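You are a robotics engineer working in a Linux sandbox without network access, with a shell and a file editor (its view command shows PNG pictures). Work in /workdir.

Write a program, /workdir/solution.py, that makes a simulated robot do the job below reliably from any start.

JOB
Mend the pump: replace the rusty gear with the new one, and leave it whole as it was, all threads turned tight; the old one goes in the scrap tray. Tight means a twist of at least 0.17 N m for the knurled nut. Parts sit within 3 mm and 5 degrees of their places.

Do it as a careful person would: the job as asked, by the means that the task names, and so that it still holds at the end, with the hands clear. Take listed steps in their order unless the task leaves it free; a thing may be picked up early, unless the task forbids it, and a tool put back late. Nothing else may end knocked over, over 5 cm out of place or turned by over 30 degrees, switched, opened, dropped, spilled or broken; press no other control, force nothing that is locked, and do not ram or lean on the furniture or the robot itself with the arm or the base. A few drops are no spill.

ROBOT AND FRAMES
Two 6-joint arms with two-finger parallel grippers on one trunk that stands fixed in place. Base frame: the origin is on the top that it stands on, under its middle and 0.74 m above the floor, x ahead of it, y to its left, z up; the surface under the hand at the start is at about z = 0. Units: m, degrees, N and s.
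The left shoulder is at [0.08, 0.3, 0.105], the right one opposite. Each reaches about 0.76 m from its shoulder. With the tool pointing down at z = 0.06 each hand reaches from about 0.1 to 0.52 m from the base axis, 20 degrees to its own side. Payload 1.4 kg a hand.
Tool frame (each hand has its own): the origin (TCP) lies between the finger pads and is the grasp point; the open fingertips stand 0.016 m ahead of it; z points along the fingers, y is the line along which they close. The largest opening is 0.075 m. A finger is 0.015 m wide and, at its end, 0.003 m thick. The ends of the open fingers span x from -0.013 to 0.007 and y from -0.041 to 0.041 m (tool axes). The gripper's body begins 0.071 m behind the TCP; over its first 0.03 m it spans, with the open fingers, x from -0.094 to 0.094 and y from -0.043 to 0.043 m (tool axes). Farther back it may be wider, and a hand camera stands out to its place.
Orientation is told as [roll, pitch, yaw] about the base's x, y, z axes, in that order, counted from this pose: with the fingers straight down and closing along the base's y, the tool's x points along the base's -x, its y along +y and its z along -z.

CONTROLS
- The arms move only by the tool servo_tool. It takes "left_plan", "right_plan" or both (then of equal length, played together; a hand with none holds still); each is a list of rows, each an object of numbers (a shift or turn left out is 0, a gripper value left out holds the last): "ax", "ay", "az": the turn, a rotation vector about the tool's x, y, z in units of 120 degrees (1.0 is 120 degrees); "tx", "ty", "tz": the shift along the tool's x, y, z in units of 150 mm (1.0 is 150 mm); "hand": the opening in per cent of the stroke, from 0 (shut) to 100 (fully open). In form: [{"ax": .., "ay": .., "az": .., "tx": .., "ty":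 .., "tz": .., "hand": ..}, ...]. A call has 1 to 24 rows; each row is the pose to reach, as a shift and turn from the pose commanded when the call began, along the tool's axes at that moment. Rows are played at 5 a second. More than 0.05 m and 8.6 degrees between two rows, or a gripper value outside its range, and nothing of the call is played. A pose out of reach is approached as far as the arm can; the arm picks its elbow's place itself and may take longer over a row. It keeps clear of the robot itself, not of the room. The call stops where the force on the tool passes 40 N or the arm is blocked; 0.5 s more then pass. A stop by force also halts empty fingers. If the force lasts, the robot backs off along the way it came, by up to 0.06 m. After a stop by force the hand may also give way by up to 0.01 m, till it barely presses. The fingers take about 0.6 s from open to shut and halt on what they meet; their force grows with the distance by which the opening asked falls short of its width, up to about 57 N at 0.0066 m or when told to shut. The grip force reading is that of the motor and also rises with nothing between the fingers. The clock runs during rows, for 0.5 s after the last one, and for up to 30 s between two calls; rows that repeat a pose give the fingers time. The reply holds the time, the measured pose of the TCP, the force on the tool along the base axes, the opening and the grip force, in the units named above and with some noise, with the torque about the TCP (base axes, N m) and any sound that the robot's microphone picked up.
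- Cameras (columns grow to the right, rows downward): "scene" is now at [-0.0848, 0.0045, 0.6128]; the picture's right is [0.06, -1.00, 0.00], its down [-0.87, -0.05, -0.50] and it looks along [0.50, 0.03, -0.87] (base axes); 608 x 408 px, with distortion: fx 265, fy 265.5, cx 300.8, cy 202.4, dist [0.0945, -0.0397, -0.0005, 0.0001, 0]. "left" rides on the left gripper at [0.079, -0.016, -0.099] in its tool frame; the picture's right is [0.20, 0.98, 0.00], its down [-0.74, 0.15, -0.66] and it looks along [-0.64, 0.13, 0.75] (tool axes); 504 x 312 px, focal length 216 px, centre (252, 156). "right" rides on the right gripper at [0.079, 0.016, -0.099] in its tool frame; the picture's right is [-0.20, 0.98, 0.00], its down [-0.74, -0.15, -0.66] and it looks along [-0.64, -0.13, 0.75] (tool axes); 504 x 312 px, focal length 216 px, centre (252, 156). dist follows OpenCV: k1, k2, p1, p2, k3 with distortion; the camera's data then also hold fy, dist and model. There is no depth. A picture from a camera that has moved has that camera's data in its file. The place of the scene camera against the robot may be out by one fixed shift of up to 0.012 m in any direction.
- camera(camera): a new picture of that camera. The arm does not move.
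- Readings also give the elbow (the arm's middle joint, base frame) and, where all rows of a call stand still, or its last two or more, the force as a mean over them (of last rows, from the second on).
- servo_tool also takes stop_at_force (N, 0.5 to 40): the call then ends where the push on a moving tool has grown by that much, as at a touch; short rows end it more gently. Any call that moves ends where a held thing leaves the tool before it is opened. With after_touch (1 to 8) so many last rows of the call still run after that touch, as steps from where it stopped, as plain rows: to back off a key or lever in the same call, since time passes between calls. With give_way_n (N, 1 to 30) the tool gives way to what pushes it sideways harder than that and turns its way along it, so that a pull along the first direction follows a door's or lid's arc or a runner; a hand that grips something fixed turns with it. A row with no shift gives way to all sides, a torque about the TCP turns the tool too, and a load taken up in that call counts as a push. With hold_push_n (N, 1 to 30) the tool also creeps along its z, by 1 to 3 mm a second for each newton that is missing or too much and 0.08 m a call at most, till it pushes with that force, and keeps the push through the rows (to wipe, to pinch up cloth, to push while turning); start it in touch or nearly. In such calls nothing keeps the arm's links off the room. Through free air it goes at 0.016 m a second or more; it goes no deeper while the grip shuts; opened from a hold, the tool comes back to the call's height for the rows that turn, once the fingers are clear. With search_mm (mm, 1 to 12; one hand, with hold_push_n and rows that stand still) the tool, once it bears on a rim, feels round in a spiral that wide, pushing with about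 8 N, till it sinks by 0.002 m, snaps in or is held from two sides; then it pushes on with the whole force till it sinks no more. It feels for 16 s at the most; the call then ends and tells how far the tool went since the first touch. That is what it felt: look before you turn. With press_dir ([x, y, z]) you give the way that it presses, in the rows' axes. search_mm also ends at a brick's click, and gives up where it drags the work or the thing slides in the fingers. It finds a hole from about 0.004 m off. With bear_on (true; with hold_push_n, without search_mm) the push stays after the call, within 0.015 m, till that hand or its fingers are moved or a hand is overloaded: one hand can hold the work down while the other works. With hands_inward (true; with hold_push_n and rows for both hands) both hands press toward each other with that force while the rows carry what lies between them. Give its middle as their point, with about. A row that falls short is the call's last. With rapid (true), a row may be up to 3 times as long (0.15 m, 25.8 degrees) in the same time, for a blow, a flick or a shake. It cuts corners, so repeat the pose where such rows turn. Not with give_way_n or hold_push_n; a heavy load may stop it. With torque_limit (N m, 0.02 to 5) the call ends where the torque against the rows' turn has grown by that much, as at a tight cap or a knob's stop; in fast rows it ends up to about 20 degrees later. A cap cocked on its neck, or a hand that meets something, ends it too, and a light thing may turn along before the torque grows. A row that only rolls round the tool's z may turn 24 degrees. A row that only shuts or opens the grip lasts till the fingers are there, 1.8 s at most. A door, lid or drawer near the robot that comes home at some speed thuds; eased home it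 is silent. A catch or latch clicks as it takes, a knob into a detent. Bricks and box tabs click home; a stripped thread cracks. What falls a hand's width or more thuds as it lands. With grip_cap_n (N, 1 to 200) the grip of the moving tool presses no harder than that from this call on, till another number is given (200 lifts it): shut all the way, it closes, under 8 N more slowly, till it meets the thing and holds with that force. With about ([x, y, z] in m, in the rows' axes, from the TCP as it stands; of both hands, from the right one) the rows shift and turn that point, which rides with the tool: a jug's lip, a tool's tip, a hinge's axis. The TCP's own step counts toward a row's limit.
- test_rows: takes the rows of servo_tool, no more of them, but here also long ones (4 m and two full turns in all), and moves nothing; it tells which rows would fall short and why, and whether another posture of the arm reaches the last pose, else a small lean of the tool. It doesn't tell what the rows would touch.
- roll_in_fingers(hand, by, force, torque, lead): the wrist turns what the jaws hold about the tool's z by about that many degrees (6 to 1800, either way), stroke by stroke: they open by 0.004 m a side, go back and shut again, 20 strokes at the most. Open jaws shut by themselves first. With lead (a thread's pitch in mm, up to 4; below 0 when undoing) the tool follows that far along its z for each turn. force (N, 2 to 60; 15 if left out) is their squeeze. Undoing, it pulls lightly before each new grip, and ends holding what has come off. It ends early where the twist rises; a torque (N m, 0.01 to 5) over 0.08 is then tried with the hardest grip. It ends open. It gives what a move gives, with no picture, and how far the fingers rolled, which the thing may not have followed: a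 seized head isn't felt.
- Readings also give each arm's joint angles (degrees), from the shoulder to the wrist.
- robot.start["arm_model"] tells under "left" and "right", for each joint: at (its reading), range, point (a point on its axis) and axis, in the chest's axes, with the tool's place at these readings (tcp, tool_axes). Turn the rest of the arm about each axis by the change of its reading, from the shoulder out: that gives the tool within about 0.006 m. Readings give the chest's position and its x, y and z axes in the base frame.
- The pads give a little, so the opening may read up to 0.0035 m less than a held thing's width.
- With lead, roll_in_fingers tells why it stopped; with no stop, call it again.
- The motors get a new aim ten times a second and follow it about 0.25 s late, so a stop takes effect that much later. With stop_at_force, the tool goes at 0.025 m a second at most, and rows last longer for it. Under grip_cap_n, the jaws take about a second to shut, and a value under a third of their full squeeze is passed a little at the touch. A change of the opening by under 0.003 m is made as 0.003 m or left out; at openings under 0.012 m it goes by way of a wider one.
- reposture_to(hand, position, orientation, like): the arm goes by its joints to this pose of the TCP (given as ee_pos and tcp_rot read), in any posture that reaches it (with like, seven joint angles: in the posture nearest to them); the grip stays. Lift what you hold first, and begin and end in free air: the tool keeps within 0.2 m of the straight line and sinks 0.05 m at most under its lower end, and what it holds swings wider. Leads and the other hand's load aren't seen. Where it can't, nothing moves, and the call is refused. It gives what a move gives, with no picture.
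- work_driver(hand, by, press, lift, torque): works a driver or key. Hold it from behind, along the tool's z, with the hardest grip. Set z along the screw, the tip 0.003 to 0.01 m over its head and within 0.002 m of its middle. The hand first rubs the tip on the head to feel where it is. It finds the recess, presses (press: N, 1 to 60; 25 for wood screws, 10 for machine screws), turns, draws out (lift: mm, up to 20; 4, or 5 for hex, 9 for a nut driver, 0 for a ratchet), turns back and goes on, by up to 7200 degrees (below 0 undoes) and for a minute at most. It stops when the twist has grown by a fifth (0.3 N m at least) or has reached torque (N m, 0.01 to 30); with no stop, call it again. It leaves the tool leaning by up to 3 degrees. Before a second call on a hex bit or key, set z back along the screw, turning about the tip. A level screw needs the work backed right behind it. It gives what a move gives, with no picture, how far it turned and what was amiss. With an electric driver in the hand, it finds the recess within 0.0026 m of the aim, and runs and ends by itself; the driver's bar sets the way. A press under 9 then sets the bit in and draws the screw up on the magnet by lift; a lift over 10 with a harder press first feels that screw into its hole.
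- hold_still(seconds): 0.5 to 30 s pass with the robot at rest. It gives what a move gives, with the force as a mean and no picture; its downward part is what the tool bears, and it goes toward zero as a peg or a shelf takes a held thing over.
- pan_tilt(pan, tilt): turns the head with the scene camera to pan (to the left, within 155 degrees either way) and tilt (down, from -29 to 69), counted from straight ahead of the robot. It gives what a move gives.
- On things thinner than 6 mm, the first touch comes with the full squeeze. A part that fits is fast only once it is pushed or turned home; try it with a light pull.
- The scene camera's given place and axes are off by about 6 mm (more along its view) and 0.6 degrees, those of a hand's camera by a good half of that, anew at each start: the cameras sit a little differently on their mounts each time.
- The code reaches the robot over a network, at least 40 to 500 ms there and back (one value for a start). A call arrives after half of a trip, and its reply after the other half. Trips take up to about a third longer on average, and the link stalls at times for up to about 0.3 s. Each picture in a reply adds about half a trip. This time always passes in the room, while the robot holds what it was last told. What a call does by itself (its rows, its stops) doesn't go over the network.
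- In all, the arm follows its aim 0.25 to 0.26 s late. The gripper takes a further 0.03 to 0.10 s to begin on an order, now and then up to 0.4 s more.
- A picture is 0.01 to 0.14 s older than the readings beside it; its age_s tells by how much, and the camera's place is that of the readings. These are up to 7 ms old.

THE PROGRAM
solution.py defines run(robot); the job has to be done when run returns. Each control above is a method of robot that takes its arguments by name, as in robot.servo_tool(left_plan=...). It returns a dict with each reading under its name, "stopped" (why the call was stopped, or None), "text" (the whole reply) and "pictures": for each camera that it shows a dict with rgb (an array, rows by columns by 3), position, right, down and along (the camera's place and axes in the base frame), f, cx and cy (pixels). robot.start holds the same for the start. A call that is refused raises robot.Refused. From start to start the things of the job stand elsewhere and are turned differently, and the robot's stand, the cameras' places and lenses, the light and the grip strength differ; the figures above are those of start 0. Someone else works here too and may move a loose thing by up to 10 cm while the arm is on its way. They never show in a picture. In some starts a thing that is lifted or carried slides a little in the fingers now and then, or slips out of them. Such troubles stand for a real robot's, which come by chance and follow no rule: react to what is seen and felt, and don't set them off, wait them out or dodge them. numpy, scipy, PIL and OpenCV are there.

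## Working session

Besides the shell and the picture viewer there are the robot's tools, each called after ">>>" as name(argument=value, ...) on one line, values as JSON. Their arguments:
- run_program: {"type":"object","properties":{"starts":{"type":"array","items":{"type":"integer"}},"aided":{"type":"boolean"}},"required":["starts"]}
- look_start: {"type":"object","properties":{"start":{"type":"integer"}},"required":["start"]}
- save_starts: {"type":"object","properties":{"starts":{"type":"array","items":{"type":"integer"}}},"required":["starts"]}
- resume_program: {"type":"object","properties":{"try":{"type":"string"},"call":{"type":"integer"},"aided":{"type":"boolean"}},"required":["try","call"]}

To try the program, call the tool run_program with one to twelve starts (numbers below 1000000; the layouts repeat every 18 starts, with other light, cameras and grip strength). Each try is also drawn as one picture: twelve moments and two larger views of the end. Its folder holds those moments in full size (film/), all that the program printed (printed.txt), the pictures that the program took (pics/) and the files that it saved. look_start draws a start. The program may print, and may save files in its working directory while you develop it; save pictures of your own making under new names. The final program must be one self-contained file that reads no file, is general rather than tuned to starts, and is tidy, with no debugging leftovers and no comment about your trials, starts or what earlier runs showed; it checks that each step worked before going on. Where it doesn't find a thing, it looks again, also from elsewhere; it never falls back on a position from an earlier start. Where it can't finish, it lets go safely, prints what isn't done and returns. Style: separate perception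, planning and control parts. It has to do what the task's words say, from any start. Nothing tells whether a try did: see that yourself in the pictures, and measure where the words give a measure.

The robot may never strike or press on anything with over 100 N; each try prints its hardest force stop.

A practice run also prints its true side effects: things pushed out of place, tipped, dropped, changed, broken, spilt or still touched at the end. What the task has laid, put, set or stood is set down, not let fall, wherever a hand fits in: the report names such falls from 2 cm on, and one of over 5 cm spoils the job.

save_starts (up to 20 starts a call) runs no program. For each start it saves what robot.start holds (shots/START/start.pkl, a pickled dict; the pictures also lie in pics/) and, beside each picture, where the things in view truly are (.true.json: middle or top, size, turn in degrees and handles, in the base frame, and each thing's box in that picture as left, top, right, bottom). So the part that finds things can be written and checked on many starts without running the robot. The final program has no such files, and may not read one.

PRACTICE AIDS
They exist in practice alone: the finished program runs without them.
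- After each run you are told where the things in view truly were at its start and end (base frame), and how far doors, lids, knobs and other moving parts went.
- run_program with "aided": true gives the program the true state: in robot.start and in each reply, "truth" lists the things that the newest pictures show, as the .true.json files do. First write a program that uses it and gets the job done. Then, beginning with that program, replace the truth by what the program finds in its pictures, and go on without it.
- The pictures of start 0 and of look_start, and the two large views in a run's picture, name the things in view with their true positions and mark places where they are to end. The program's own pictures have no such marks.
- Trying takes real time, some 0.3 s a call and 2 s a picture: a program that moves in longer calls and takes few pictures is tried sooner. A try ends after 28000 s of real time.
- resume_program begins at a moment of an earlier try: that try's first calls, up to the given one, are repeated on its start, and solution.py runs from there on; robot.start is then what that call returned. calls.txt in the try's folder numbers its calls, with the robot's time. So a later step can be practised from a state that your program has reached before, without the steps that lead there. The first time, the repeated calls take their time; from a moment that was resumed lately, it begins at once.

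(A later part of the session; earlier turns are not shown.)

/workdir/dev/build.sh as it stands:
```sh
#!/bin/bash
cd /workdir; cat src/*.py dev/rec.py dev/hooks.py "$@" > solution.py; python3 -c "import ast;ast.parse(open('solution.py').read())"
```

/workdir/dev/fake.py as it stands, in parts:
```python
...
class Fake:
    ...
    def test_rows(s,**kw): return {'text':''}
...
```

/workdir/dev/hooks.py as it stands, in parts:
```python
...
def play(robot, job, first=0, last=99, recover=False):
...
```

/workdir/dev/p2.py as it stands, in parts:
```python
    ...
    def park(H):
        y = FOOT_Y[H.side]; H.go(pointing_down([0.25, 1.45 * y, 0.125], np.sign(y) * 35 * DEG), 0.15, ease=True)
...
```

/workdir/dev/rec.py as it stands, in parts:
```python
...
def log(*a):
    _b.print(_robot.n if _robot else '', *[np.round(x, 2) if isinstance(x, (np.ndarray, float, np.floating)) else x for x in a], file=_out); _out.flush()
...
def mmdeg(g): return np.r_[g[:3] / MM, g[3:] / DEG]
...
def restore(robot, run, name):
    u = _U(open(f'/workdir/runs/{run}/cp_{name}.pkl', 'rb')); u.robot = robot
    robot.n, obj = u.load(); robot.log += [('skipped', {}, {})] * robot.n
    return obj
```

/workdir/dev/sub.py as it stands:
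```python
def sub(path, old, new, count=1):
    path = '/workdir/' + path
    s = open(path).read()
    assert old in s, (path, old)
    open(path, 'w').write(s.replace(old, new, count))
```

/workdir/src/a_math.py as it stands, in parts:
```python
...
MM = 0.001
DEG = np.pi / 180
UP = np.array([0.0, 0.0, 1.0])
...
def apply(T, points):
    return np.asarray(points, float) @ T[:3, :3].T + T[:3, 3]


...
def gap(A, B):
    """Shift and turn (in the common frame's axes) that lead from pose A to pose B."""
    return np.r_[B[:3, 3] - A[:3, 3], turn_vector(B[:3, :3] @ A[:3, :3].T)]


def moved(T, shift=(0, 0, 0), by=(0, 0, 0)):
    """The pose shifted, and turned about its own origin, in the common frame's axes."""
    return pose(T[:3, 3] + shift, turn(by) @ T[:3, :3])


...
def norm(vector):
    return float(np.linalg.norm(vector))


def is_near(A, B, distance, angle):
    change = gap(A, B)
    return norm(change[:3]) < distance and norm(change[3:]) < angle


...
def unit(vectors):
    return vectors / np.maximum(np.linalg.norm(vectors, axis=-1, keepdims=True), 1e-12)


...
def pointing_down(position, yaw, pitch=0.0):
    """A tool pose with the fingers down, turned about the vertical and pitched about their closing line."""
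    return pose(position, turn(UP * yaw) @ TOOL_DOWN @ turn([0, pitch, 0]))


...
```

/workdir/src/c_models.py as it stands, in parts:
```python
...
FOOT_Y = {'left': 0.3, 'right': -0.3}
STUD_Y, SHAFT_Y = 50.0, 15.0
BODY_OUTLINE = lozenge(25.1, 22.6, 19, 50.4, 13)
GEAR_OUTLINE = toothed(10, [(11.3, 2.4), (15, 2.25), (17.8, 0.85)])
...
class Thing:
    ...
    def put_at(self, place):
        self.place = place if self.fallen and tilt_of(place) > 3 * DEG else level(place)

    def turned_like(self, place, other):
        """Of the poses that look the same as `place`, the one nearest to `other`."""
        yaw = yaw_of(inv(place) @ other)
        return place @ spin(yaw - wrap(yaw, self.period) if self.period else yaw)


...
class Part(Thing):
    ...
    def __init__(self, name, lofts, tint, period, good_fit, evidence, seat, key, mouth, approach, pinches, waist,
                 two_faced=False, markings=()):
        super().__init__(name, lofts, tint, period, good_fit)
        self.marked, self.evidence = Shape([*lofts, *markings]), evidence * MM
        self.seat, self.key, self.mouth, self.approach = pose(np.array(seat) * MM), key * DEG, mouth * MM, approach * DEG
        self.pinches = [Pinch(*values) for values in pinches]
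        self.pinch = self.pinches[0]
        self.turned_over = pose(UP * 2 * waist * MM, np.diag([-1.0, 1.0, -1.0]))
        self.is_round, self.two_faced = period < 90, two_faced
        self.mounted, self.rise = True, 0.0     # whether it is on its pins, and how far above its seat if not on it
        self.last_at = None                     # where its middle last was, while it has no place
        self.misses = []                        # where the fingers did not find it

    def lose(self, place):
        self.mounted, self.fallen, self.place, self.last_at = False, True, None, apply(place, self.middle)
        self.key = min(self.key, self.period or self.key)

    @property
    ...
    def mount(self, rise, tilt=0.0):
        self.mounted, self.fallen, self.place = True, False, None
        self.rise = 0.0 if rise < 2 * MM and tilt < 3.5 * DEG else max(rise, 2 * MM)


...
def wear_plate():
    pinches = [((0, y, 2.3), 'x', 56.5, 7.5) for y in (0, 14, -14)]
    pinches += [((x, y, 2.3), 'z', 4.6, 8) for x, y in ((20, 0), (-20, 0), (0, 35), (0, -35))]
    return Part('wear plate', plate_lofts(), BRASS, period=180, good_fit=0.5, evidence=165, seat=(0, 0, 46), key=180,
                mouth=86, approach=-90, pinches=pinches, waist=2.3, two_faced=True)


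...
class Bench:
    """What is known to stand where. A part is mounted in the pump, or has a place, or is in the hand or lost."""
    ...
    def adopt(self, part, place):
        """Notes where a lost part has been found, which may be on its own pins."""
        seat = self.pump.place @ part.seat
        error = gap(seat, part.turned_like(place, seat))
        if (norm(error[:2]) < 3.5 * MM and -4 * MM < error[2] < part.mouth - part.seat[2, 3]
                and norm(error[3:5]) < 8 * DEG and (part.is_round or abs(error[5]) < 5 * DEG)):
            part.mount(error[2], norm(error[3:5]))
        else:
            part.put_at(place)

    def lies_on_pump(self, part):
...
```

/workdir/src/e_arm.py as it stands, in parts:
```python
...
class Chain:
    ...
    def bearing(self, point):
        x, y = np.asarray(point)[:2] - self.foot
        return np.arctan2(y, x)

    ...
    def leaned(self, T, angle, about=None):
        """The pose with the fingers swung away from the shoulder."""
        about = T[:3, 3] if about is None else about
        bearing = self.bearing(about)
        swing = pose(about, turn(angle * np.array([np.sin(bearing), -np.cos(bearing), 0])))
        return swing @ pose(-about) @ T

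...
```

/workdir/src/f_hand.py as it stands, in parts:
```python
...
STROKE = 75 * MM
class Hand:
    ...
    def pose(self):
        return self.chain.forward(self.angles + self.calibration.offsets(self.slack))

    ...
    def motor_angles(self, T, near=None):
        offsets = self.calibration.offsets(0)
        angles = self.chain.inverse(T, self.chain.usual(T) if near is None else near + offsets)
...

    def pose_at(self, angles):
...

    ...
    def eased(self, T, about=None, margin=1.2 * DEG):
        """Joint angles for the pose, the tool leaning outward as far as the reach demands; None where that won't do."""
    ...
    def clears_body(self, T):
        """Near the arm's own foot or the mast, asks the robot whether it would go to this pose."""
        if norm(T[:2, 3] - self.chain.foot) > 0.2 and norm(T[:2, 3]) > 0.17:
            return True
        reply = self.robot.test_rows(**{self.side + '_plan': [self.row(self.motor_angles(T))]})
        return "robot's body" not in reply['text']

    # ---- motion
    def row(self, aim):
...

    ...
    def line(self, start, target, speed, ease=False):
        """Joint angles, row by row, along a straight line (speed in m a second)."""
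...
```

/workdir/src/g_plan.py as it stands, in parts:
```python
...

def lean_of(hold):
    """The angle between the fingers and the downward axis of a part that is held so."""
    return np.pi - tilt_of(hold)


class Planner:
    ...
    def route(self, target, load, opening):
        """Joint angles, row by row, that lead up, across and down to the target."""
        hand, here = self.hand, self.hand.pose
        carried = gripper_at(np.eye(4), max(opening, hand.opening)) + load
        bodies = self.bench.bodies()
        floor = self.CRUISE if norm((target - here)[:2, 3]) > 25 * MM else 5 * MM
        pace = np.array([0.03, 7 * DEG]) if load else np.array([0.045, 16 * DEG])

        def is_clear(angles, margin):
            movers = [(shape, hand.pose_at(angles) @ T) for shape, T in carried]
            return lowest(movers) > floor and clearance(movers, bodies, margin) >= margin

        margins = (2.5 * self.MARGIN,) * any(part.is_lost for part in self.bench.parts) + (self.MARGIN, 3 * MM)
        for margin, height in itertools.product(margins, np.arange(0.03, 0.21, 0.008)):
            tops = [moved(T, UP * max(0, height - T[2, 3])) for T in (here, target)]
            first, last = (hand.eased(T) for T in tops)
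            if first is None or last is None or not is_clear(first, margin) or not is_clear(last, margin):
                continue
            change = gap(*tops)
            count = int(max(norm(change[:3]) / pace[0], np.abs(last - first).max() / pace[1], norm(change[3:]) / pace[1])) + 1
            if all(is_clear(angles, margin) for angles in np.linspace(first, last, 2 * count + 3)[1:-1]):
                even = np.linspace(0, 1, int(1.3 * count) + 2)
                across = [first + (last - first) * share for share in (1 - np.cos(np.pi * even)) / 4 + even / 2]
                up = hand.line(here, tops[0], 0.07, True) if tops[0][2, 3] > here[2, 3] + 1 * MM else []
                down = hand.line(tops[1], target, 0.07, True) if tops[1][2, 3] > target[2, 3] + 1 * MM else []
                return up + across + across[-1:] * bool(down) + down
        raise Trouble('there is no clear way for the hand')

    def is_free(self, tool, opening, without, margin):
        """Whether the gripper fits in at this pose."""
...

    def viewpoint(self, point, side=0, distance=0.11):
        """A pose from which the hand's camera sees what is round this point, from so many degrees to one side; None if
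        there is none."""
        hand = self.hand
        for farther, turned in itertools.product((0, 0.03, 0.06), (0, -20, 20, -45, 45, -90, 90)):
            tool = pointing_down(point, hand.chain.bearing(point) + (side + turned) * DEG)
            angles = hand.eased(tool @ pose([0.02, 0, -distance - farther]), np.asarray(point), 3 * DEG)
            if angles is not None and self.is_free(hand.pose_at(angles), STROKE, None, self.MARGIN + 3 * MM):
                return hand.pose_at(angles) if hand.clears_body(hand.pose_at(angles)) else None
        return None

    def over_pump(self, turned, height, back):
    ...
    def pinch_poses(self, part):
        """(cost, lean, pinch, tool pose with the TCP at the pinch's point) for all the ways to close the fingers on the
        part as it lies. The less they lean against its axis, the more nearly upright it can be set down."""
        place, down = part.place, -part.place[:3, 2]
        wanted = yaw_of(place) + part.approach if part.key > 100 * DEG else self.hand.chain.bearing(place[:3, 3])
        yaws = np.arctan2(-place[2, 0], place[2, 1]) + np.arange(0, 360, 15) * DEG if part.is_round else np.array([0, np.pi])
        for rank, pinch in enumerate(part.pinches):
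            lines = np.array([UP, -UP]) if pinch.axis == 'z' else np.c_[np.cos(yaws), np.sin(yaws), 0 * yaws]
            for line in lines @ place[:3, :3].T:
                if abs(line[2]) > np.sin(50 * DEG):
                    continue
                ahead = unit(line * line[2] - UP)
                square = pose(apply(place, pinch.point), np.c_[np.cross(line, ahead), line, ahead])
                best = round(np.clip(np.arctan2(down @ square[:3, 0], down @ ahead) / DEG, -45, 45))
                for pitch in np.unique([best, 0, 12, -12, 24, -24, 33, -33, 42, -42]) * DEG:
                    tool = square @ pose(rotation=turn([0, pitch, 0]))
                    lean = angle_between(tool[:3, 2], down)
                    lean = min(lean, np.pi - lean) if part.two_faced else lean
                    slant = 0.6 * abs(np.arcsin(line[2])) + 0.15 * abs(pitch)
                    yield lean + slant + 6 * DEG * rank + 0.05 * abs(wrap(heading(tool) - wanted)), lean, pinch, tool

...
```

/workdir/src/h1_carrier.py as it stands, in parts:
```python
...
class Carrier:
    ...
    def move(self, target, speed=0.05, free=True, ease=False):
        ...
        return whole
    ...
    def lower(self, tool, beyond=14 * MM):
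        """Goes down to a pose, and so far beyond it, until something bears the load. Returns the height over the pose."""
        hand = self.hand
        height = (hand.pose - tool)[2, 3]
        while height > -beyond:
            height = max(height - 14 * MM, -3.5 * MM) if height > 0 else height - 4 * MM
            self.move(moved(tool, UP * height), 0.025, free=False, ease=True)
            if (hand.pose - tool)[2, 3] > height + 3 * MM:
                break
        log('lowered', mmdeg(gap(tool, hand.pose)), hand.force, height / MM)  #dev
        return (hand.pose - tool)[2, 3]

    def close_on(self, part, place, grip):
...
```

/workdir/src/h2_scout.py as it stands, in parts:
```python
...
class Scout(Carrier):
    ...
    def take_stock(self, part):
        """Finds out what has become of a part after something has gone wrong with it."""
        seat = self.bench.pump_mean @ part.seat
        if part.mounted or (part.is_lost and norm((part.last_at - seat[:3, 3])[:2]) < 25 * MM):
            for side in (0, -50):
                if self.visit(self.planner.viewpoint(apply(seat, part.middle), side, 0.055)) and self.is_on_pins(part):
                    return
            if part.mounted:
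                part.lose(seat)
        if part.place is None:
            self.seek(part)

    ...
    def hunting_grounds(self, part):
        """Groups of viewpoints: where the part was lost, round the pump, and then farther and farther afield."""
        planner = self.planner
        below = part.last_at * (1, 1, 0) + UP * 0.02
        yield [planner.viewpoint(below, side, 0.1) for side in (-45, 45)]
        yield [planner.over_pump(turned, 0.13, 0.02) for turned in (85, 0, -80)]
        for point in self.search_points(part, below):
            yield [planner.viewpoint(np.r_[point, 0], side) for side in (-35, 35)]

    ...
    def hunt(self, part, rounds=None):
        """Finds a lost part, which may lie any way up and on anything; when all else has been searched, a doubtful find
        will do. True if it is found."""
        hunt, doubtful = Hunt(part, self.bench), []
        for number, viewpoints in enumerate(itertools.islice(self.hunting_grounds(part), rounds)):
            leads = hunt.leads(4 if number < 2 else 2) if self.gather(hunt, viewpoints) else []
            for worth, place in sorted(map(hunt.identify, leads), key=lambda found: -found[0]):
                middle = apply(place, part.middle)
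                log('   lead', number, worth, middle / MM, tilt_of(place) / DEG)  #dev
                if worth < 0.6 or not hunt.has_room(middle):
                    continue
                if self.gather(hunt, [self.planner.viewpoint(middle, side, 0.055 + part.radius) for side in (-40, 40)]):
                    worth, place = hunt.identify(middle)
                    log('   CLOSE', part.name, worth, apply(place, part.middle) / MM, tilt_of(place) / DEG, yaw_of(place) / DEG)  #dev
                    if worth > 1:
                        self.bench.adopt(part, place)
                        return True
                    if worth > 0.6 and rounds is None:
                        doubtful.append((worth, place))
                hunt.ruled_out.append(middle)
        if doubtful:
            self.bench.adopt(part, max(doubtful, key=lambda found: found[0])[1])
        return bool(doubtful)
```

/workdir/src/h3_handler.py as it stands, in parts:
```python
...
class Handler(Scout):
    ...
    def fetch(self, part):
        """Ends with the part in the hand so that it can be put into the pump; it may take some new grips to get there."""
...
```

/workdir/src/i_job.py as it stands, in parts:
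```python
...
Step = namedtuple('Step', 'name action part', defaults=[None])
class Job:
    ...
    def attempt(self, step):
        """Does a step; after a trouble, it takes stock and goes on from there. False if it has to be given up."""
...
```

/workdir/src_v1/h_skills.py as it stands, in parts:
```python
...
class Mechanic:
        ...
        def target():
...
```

View /tmp/m.png

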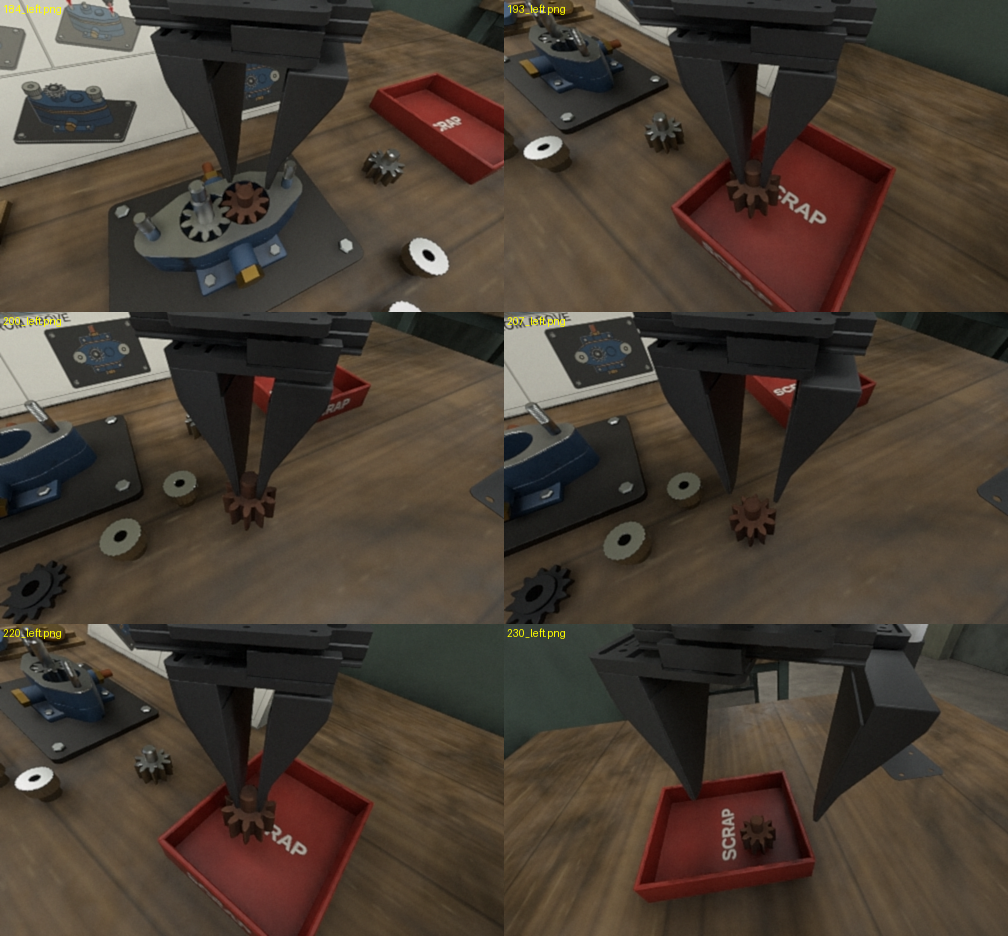

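```bash
cd /workdir && grep -n "last_at" src/*.py dev/*.py | cut -c1-170; cat > /tmp/e.py <<'E'
exec(open('/workdir/dev/sub.py').read())
sub('src/h1_carrier.py', '''        height = (hand.pose - tool)[2, 3]
        while height > -beyond:
            height = max(height - 14 * MM, -3.5 * MM) if height > 0 else height - 4 * MM
            self.move(moved(tool, UP * height), 0.025, free=False, ease=True)
            if (hand.pose - tool)[2, 3] > height + 3 * MM:
                break
        log('lowered', mmdeg(gap(tool, hand.pose)), hand.force, height / MM)  #dev
        return (hand.pose - tool)[2, 3]
''', '''        height = goal = (hand.pose - tool)[2, 3]
        while goal > -beyond and height < goal + (7 if goal > 0 else 3) * MM:
            goal = max(goal - 14 * MM, -3.5 * MM) if goal > 0 else goal - 4 * MM
            self.move(moved(tool, UP * goal), 0.025, free=False, ease=True)
            height = (hand.pose - tool)[2, 3]
        log('lowered', mmdeg(gap(tool, hand.pose)), hand.force, goal / MM)  #dev
        return height
''')
# near the body
sub('src/c_models.py', "STUD_Y, SHAFT_Y = 50.0, 15.0\n", "COLUMNS = np.array([(0, 0), (0.06, 0.3), (0.06, -0.3)])     # where the mast and the arms stand (m)\nSTUD_Y, SHAFT_Y = 50.0, 15.0\n")
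sub('src/f_hand.py', '''        """Near the arm's own foot or the mast, asks the robot whether it would go to this pose."""
        if norm(T[:2, 3] - self.chain.foot) > 0.2 and norm(T[:2, 3]) > 0.17:
            return True
        reply = self.robot.test_rows(**{self.side + '_plan': [self.row(self.motor_angles(T))]})
        return "robot's body" not in reply['text']
''', '''        """Near the mast or an arm's foot, asks the robot whether it would go to this pose."""
        if all(norm(T[:2, 3] - column) > 0.19 for column in COLUMNS):
            return True
        reply = self.robot.test_rows(**{self.side + '_plan': [self.row(self.motor_angles(T))]})
        return 'would meet' not in reply['text']
''')
sub('src/g_plan.py', '''def lean_of(hold):''', '''def above(T, height):
    """The pose raised to this height, and moved out of the nooks at the mast and the arms' feet."""
    outward = sum(unit(away) * max(0, 0.15 - norm(away)) for away in T[:2, 3] - COLUMNS)
    return moved(T, (*outward, max(0, height - T[2, 3])))


def lean_of(hold):''')
sub('src/g_plan.py', "tops = [moved(T, UP * max(0, height - T[2, 3])) for T in (here, target)]", "tops = above(here, height), above(target, height)")
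sub('src/g_plan.py', '''                up = hand.line(here, tops[0], 0.07, True) if tops[0][2, 3] > here[2, 3] + 1 * MM else []
                down = hand.line(tops[1], target, 0.07, True) if tops[1][2, 3] > target[2, 3] + 1 * MM else []
''', '''                up, down = ([] if is_near(*ends, 1 * MM, np.pi) else hand.line(*ends, 0.07, ease=True)
                            for ends in ((here, tops[0]), (tops[1], target)))
''')
sub('src/g_plan.py', '''        hand = self.hand
        for farther, turned in itertools.product((0, 0.03, 0.06), (0, -20, 20, -45, 45, -90, 90)):
            tool = pointing_down(point, hand.chain.bearing(point) + (side + turned) * DEG)
            angles = hand.eased(tool @ pose([0.02, 0, -distance - farther]), np.asarray(point), 3 * DEG)
            if angles is not None and self.is_free(hand.pose_at(angles), STROKE, None, self.MARGIN + 3 * MM):
                return hand.pose_at(angles) if hand.clears_body(hand.pose_at(angles)) else None
        return None
''', '''        hand, chain = self.hand, self.hand.chain
        leans = (-45, -25) if norm(point[:2] - chain.foot) < 0.17 else (0, 30)
        for lean, farther, turned in itertools.product(leans, (0, 0.03, 0.06), (0, -20, 20, -45, 45, -90, 90)):
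            tool = chain.leaned(pointing_down(point, chain.bearing(point) + (side + turned) * DEG), lean * DEG)
            angles = hand.eased(tool @ pose([0.02, 0, -distance - farther]), point, 3 * DEG)
            if angles is not None:
                tool = hand.pose_at(angles)
                if self.is_free(tool, STROKE, None, self.MARGIN + 3 * MM) and hand.clears_body(tool):
                    return tool
        return None
''')
sub('src/g_plan.py', "np.unique([best, 0, 12, -12, 24, -24, 33, -33, 42, -42])", "np.unique([best, 0, 12, -12, 24, -24, 33, -33, 41, -41, 47, -47])")
# the plate keeps its way round
sub('src/c_models.py', '''        self.last_at = None                     # where its middle last was, while it has no place
''', '''        self.last_place = None                  # where it last was, while it has no place
''')
sub('src/c_models.py', '''        self.mounted, self.fallen, self.place, self.last_at = False, True, None, apply(place, self.middle)
        self.key = min(self.key, self.period or self.key)
''', '''        self.mounted, self.fallen, self.place, self.last_place = False, True, None, place
        if self.is_round and self.period:
            self.key = self.period
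''')
sub('src/c_models.py', "seat=(0, 0, 46), key=180,", "seat=(0, 0, 46), key=360,")
sub('src/c_models.py', '''            part.mount(error[2], norm(error[3:5]))
        else:
            part.put_at(place)
''', '''            part.mount(error[2], norm(error[3:5]))
        else:
            part.put_at(part.turned_like(place, part.last_place))
''')
sub('src/h2_scout.py', "norm((part.last_at - seat[:3, 3])[:2]) < 25 * MM", "norm((part.last_place - seat)[:2, 3]) < 25 * MM")
sub('src/h2_scout.py', "below = part.last_at * (1, 1, 0) + UP * 0.02", "below = np.r_[part.last_place[:2, 3], 0.02]")
sub('src/h2_scout.py', '''                    if worth > 1:
                        self.bench.adopt(part, place)
                        return True
                    if worth > 0.6 and rounds is None:
                        doubtful.append((worth, place))
''', '''                    if worth > 1:
                        self.bench.adopt(part, place)
                        return True
                if worth > 0.6 and rounds is None:
                    doubtful.append((min(worth, 1), place))
''')
E
python3 /tmp/e.py
cat >> dev/hooks.py <<'E'
def resume(robot, run, cp, last=None):
    job = restore(robot, run, cp)
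    for p in job.bench.parts:
        fresh = [q for q in Bench().parts if q.name == p.name][0]
        for k, v in vars(fresh).items():
            if k in ('marked', 'evidence', 'pinches') and not job.mechanic.held is p or k not in vars(p): setattr(p, k, v)
        p.pinch = p.pinches[0] if job.mechanic.held is not p else p.pinch
        if getattr(p, 'last_at', None) is not None: p.last_place = pose(p.last_at)
    trouble = cp.startswith('t'); first = job.at if trouble else int(cp)
    play(robot, job, first, first if last is None else last, recover=trouble)
E
cat > dev/r.py <<'E'
def main(robot): resume(robot, '032_start62', 't1')
E
dev/build.sh dev/r.py
```

```text
src/c_models.py:211:        self.last_at = None                     # where its middle last was, while it has no place
src/c_models.py:215:        self.mounted, self.fallen, self.place, self.last_at = False, True, None, apply(place, self.middle)
src/h2_scout.py:125:        if part.mounted or (part.is_lost and norm((part.last_at - seat[:3, 3])[:2]) < 25 * MM):
src/h2_scout.py:176:        below = part.last_at * (1, 1, 0) + UP * 0.02
dev/final_031.py:468:        self.last_at = None                     # where its middle last was, while it has no place
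dev/final_031.py:472:        self.mounted, self.fallen, self.place, self.last_at = False, True, None, apply(place, self.middle)
dev/final_031.py:1993:        if part.mounted or (part.is_lost and norm((part.last_at - seat[:3, 3])[:2]) < 25 * MM):
dev/final_031.py:2042:        below = part.last_at * (1, 1, 0) + UP * 0.02
```

>>> resume_program(try="032_start62", call=64, aided=true)

```text
start 62: the program ran to its end; ended at 189 s after 19 calls; force stops 0; side effects: none; picture: runs/034_start62/film.png
truly, at the start (base frame, m): new gear middle [0.279, 0.276, 0.018], turned -150.0 degrees; brass wear plate middle [0.34, 0.15, 0.049], turned -90.0 degrees; pump cover middle [0.34, 0.15, 0.062], turned -90.0 degrees; knurled nut middle [0.34, 0.2, 0.073], turned -90.0 degrees; knurled nut middle [0.34, 0.1, 0.073], turned -90.0 degrees; drive sprocket middle [0.34, 0.165, 0.079], turned -90.0 degrees; scrap tray top [0.36, -0.16, 0.004], turned -90.0 degrees; ribbed rest middle [0.37, 0.385, 0.009], turned -90.0 degrees; scrap tray middle [0.36, -0.16, 0.015], turned -90.0 degrees; leaflet middle [0.599, 0.185, 0.133], turned -93.0 degrees
truly, at the end (base frame, m): new gear middle [0.279, 0.276, 0.018], turned -150.0 degrees; brass wear plate middle [0.34, 0.15, 0.049], turned -90.0 degrees; pump cover middle [0.34, 0.15, 0.062], turned -90.0 degrees; knurled nut middle [0.119, 0.265, 0.012], turned -48.0 degrees; knurled nut middle [0.34, 0.1, 0.073], turned -90.0 degrees; drive sprocket middle [0.229, 0.156, 0.006], turned -90.0 degrees; scrap tray top [0.36, -0.16, 0.004], turned -90.0 degrees; ribbed rest middle [0.37, 0.385, 0.009], turned -90.0 degrees; scrap tray middle [0.36, -0.16, 0.015], turned -90.0 degrees
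Trying to take off the first nut: resumed.
DONE
```

```bash
cd /workdir && grep -v travelled runs/034_start62/log.txt | cut -c1-160; cat > dev/r.py <<'E'
def main(robot):
    job = resume(robot, '032_start62', 't1'); M = job.mechanic; nut = job.bench.nuts[0]
    def go(): M.fetch(nut); M.park(nut)
    log(job.attempt(Step('fetch', go, nut)))
E
echo "    return job" >> dev/hooks.py; dev/build.sh dev/r.py
```

```text
64 ===== 4 take off the first nut clock 149.8 cpu 1
64 TROUBLE 2 take off the first nut | resumed | once
64 CHECKPOINT t2 call 64
69    hunt view 0.64 T:(119,265,-8 y-48 t73) (340,100,61 y-90 t0)
71    hunt view 0.66 T:(119,265,-8 y-48 t73) (340,100,61 y-90 t0)
71    lead 0 0.35 [303.93 151.25  63.84] 112.26
71    lead 0 0.31 [298.25 174.3   48.1 ] 75.47
71    lead 0 0.12 [420.47 -99.17  21.89] 87.76
71    lead 0 -0.04 [316.2  167.22  31.1 ] 119.49
73    hunt view 0.64 T:(119,265,-8 y-48 t73) (340,100,61 y-90 t0)
75    hunt view 0.68 T:(119,265,-8 y-48 t73) (340,100,61 y-90 t0)
77    hunt view 0.61 T:(119,265,-8 y-48 t73) (340,100,61 y-90 t0)
77    lead 1 3.95 [124.49 260.73  11.22] 73.89
81    hunt view 0.0 T:(119,265,-8 y-48 t73) (340,100,61 y-90 t0)
83    hunt view 0.0 T:(119,265,-8 y-48 t73) (340,100,61 y-90 t0)
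83    CLOSE first nut 2.57 [122.22 262.98  10.91] 76.01 -31.59
83 CHECKPOINT 5 call 83
83 DONE 188.5
```

>>> resume_program(try="032_start62", call=64, aided=true)

```text
start 62: the program ran to its end; ended at 207 s after 29 calls; force stops 0; side effects: none; picture: runs/035_start62/film.png
truly, at the start (base frame, m): new gear middle [0.279, 0.276, 0.018], turned -150.0 degrees; brass wear plate middle [0.34, 0.15, 0.049], turned -90.0 degrees; pump cover middle [0.34, 0.15, 0.062], turned -90.0 degrees; knurled nut middle [0.34, 0.2, 0.073], turned -90.0 degrees; knurled nut middle [0.34, 0.1, 0.073], turned -90.0 degrees; drive sprocket middle [0.34, 0.165, 0.079], turned -90.0 degrees; scrap tray top [0.36, -0.16, 0.004], turned -90.0 degrees; ribbed rest middle [0.37, 0.385, 0.009], turned -90.0 degrees; scrap tray middle [0.36, -0.16, 0.015], turned -90.0 degrees; leaflet middle [0.599, 0.185, 0.133], turned -93.0 degrees
truly, at the end (base frame, m): new gear middle [0.279, 0.276, 0.018], turned -150.0 degrees; brass wear plate middle [0.34, 0.15, 0.049], turned -90.0 degrees; pump cover middle [0.34, 0.15, 0.062], turned -90.0 degrees; knurled nut middle [0.119, 0.265, 0.012], turned -48.0 degrees; knurled nut middle [0.34, 0.1, 0.073], turned -90.0 degrees; drive sprocket middle [0.229, 0.156, 0.006], turned -90.0 degrees; scrap tray top [0.36, -0.16, 0.004], turned -90.0 degrees; ribbed rest middle [0.37, 0.385, 0.009], turned -90.0 degrees; scrap tray middle [0.36, -0.16, 0.015], turned -90.0 degrees; leaflet middle [0.599, 0.185, 0.133], turned -93.0 degrees
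Trying to take off the first nut: resumed.
DONE
Trying to fetch: the hand cannot get at the first nut.
Trying to fetch: the hand cannot get at the first nut.
Trying to fetch: the hand cannot get at the first nut.
Trying to fetch: the hand cannot get at the first nut.
```

```bash
cd /workdir && grep -v "in hand\|hunt view" runs/035_start62/log.txt | cut -c1-220 | tail -60
```

```text
64 ===== 4 take off the first nut clock 149.8 cpu 1
64 TROUBLE 2 take off the first nut | resumed | once
64 CHECKPOINT t2 call 64
68 travelled 15 rows [-0.47  0.69 -0.22  0.14  0.39 -0.38]
70 travelled 9 rows [ 0.53  1.38  0.57  0.1  -0.43 -0.29]
71    lead 0 0.36 [304.92 152.49  61.07] 100.07
71    lead 0 0.21 [310.7  125.05   6.51] 60.51
71    lead 0 0.2 [418.96 -97.6   23.37] 88.27
71    lead 0 0.19 [313.9  172.04  38.13] 103.04
72 travelled 11 rows [-1.29 -0.59  0.34 -0.13  0.15 -0.2 ]
74 travelled 9 rows [ 2.65  1.25  0.47 -0.05 -0.48  0.11]
76 travelled 8 rows [-0.38  1.42 -0.57  0.14  0.27  0.04]
77    lead 1 3.93 [126.86 258.82  13.88] 74.88
80 travelled 16 rows [ 1.78 -1.18  0.08 -0.04 -0.17  0.02]
82 travelled 16 rows [ 0.12  0.62 -1.1   0.27 -0.07 -0.02]
83    CLOSE first nut 2.53 [122.1  263.26  10.77] 76.03 -34.58
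83 CHECKPOINT 5 call 83
83 DONE 189.0
84 TROUBLE 3 fetch | the hand cannot get at the first nut | go > fetch > pick_up > best_grip
84 CHECKPOINT t3 call 84
87 TROUBLE 4 fetch | the hand cannot get at the first nut | go > fetch > pick_up > best_grip
87 CHECKPOINT t4 call 87
90 TROUBLE 5 fetch | the hand cannot get at the first nut | go > fetch > pick_up > best_grip
90 CHECKPOINT t5 call 90
93 TROUBLE 6 fetch | the hand cannot get at the first nut | go > fetch > pick_up > best_grip
93 CHECKPOINT t6 call 93
93 False
```

```bash
cd /workdir && wc -l src/* && cat dev/why.py && cat dev/r.py && cat dev/final.sh
```

```text
   115 src/a_math.py
   147 src/b_shapes.py
   330 src/c_models.py
   232 src/d_view.py
   179 src/d_z_find.py
   192 src/d_z_lying.py
   129 src/e_arm.py
   190 src/f_hand.py
   267 src/g_plan.py
   118 src/h1_carrier.py
   216 src/h2_scout.py
   126 src/h3_handler.py
   285 src/h4_mechanic.py
    69 src/i_job.py
  2595 total
exec(open('/workdir/dev/ld.py').read())
def why(job, part):
    M = job.mechanic; P = M.planner; hand = M.hand; B = M.bench; c = Counter()
    names = {id(t.shape): t.name for t in (B.tray, B.rest, B.leaflet, *B.parts)}
    for cost, lean, pinch, tool in P.pinch_poses(part):
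        opening, margin = pinch.snug, 1 * MM
        bottom = lowest([(part.shape, part.place)]); floor = (bottom if bottom < 5 * MM else 0) + 0.3 * MM
        deepest = max(pinch.depth, (floor - lowest(gripper_at(tool, opening))) / -tool[2, 2])
        k = part.pinches.index(pinch)
        if deepest > SHALLOWEST: c[k, 'too shallow'] += 1; continue
        if not hand.reaches(backed(tool, deepest), 3 * DEG): c[k, 'reach'] += 1; continue
        T = backed(tool, SHALLOWEST)
        if not clearance(gripper_at(T, pinch.width + 4 * MM), [(part.shape, part.place)], 1 * MM) > 0: c[k, 'self'] += 1; continue
        hit = [names.get(id(b[0]), 'pump/robot') for b in B.bodies(part) if clearance(gripper_at(moved(T, UP * margin), opening), [b], margin) < margin]
        c[k, ' '.join(hit) or 'way in / body / ok'] += 1
    print(part.name, part.place[:3, 3] / MM, yaw_of(part.place) / DEG, tilt_of(part.place) / DEG, 'leaflet', B.leaflet.place[:2, 3] / MM)
    for t in B.loose_things(part): print('  ', t.name, np.round(t.place[:3, 3] / MM), round(tilt_of(t.place) / DEG))
    for k in sorted(c): print('   ', k, c[k])
if len(sys.argv) > 2:
    job, R = openrun(sys.argv[1], sys.argv[2]); R.next = {'text': ''}
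    why(job, [p for p in job.bench.parts if sys.argv[3] in p.name][0])
def main(robot):
    job = resume(robot, '032_start62', 't1'); M = job.mechanic; nut = job.bench.nuts[0]
    def go(): M.fetch(nut); M.park(nut)
    log(job.attempt(Step('fetch', go, nut)))
#!/bin/bash
cd /workdir; cat src/*.py | grep -v '#dev$' > solution.py; python3 -c "import ast;ast.parse(open('solution.py').read())"
grep -n 'log(\|#dev\|truth\|open(' solution.py | grep -v 'np.log('; awk 'length > 125 {print FILENAME": "FNR": "length}' solution.py; wc -l solution.py
```

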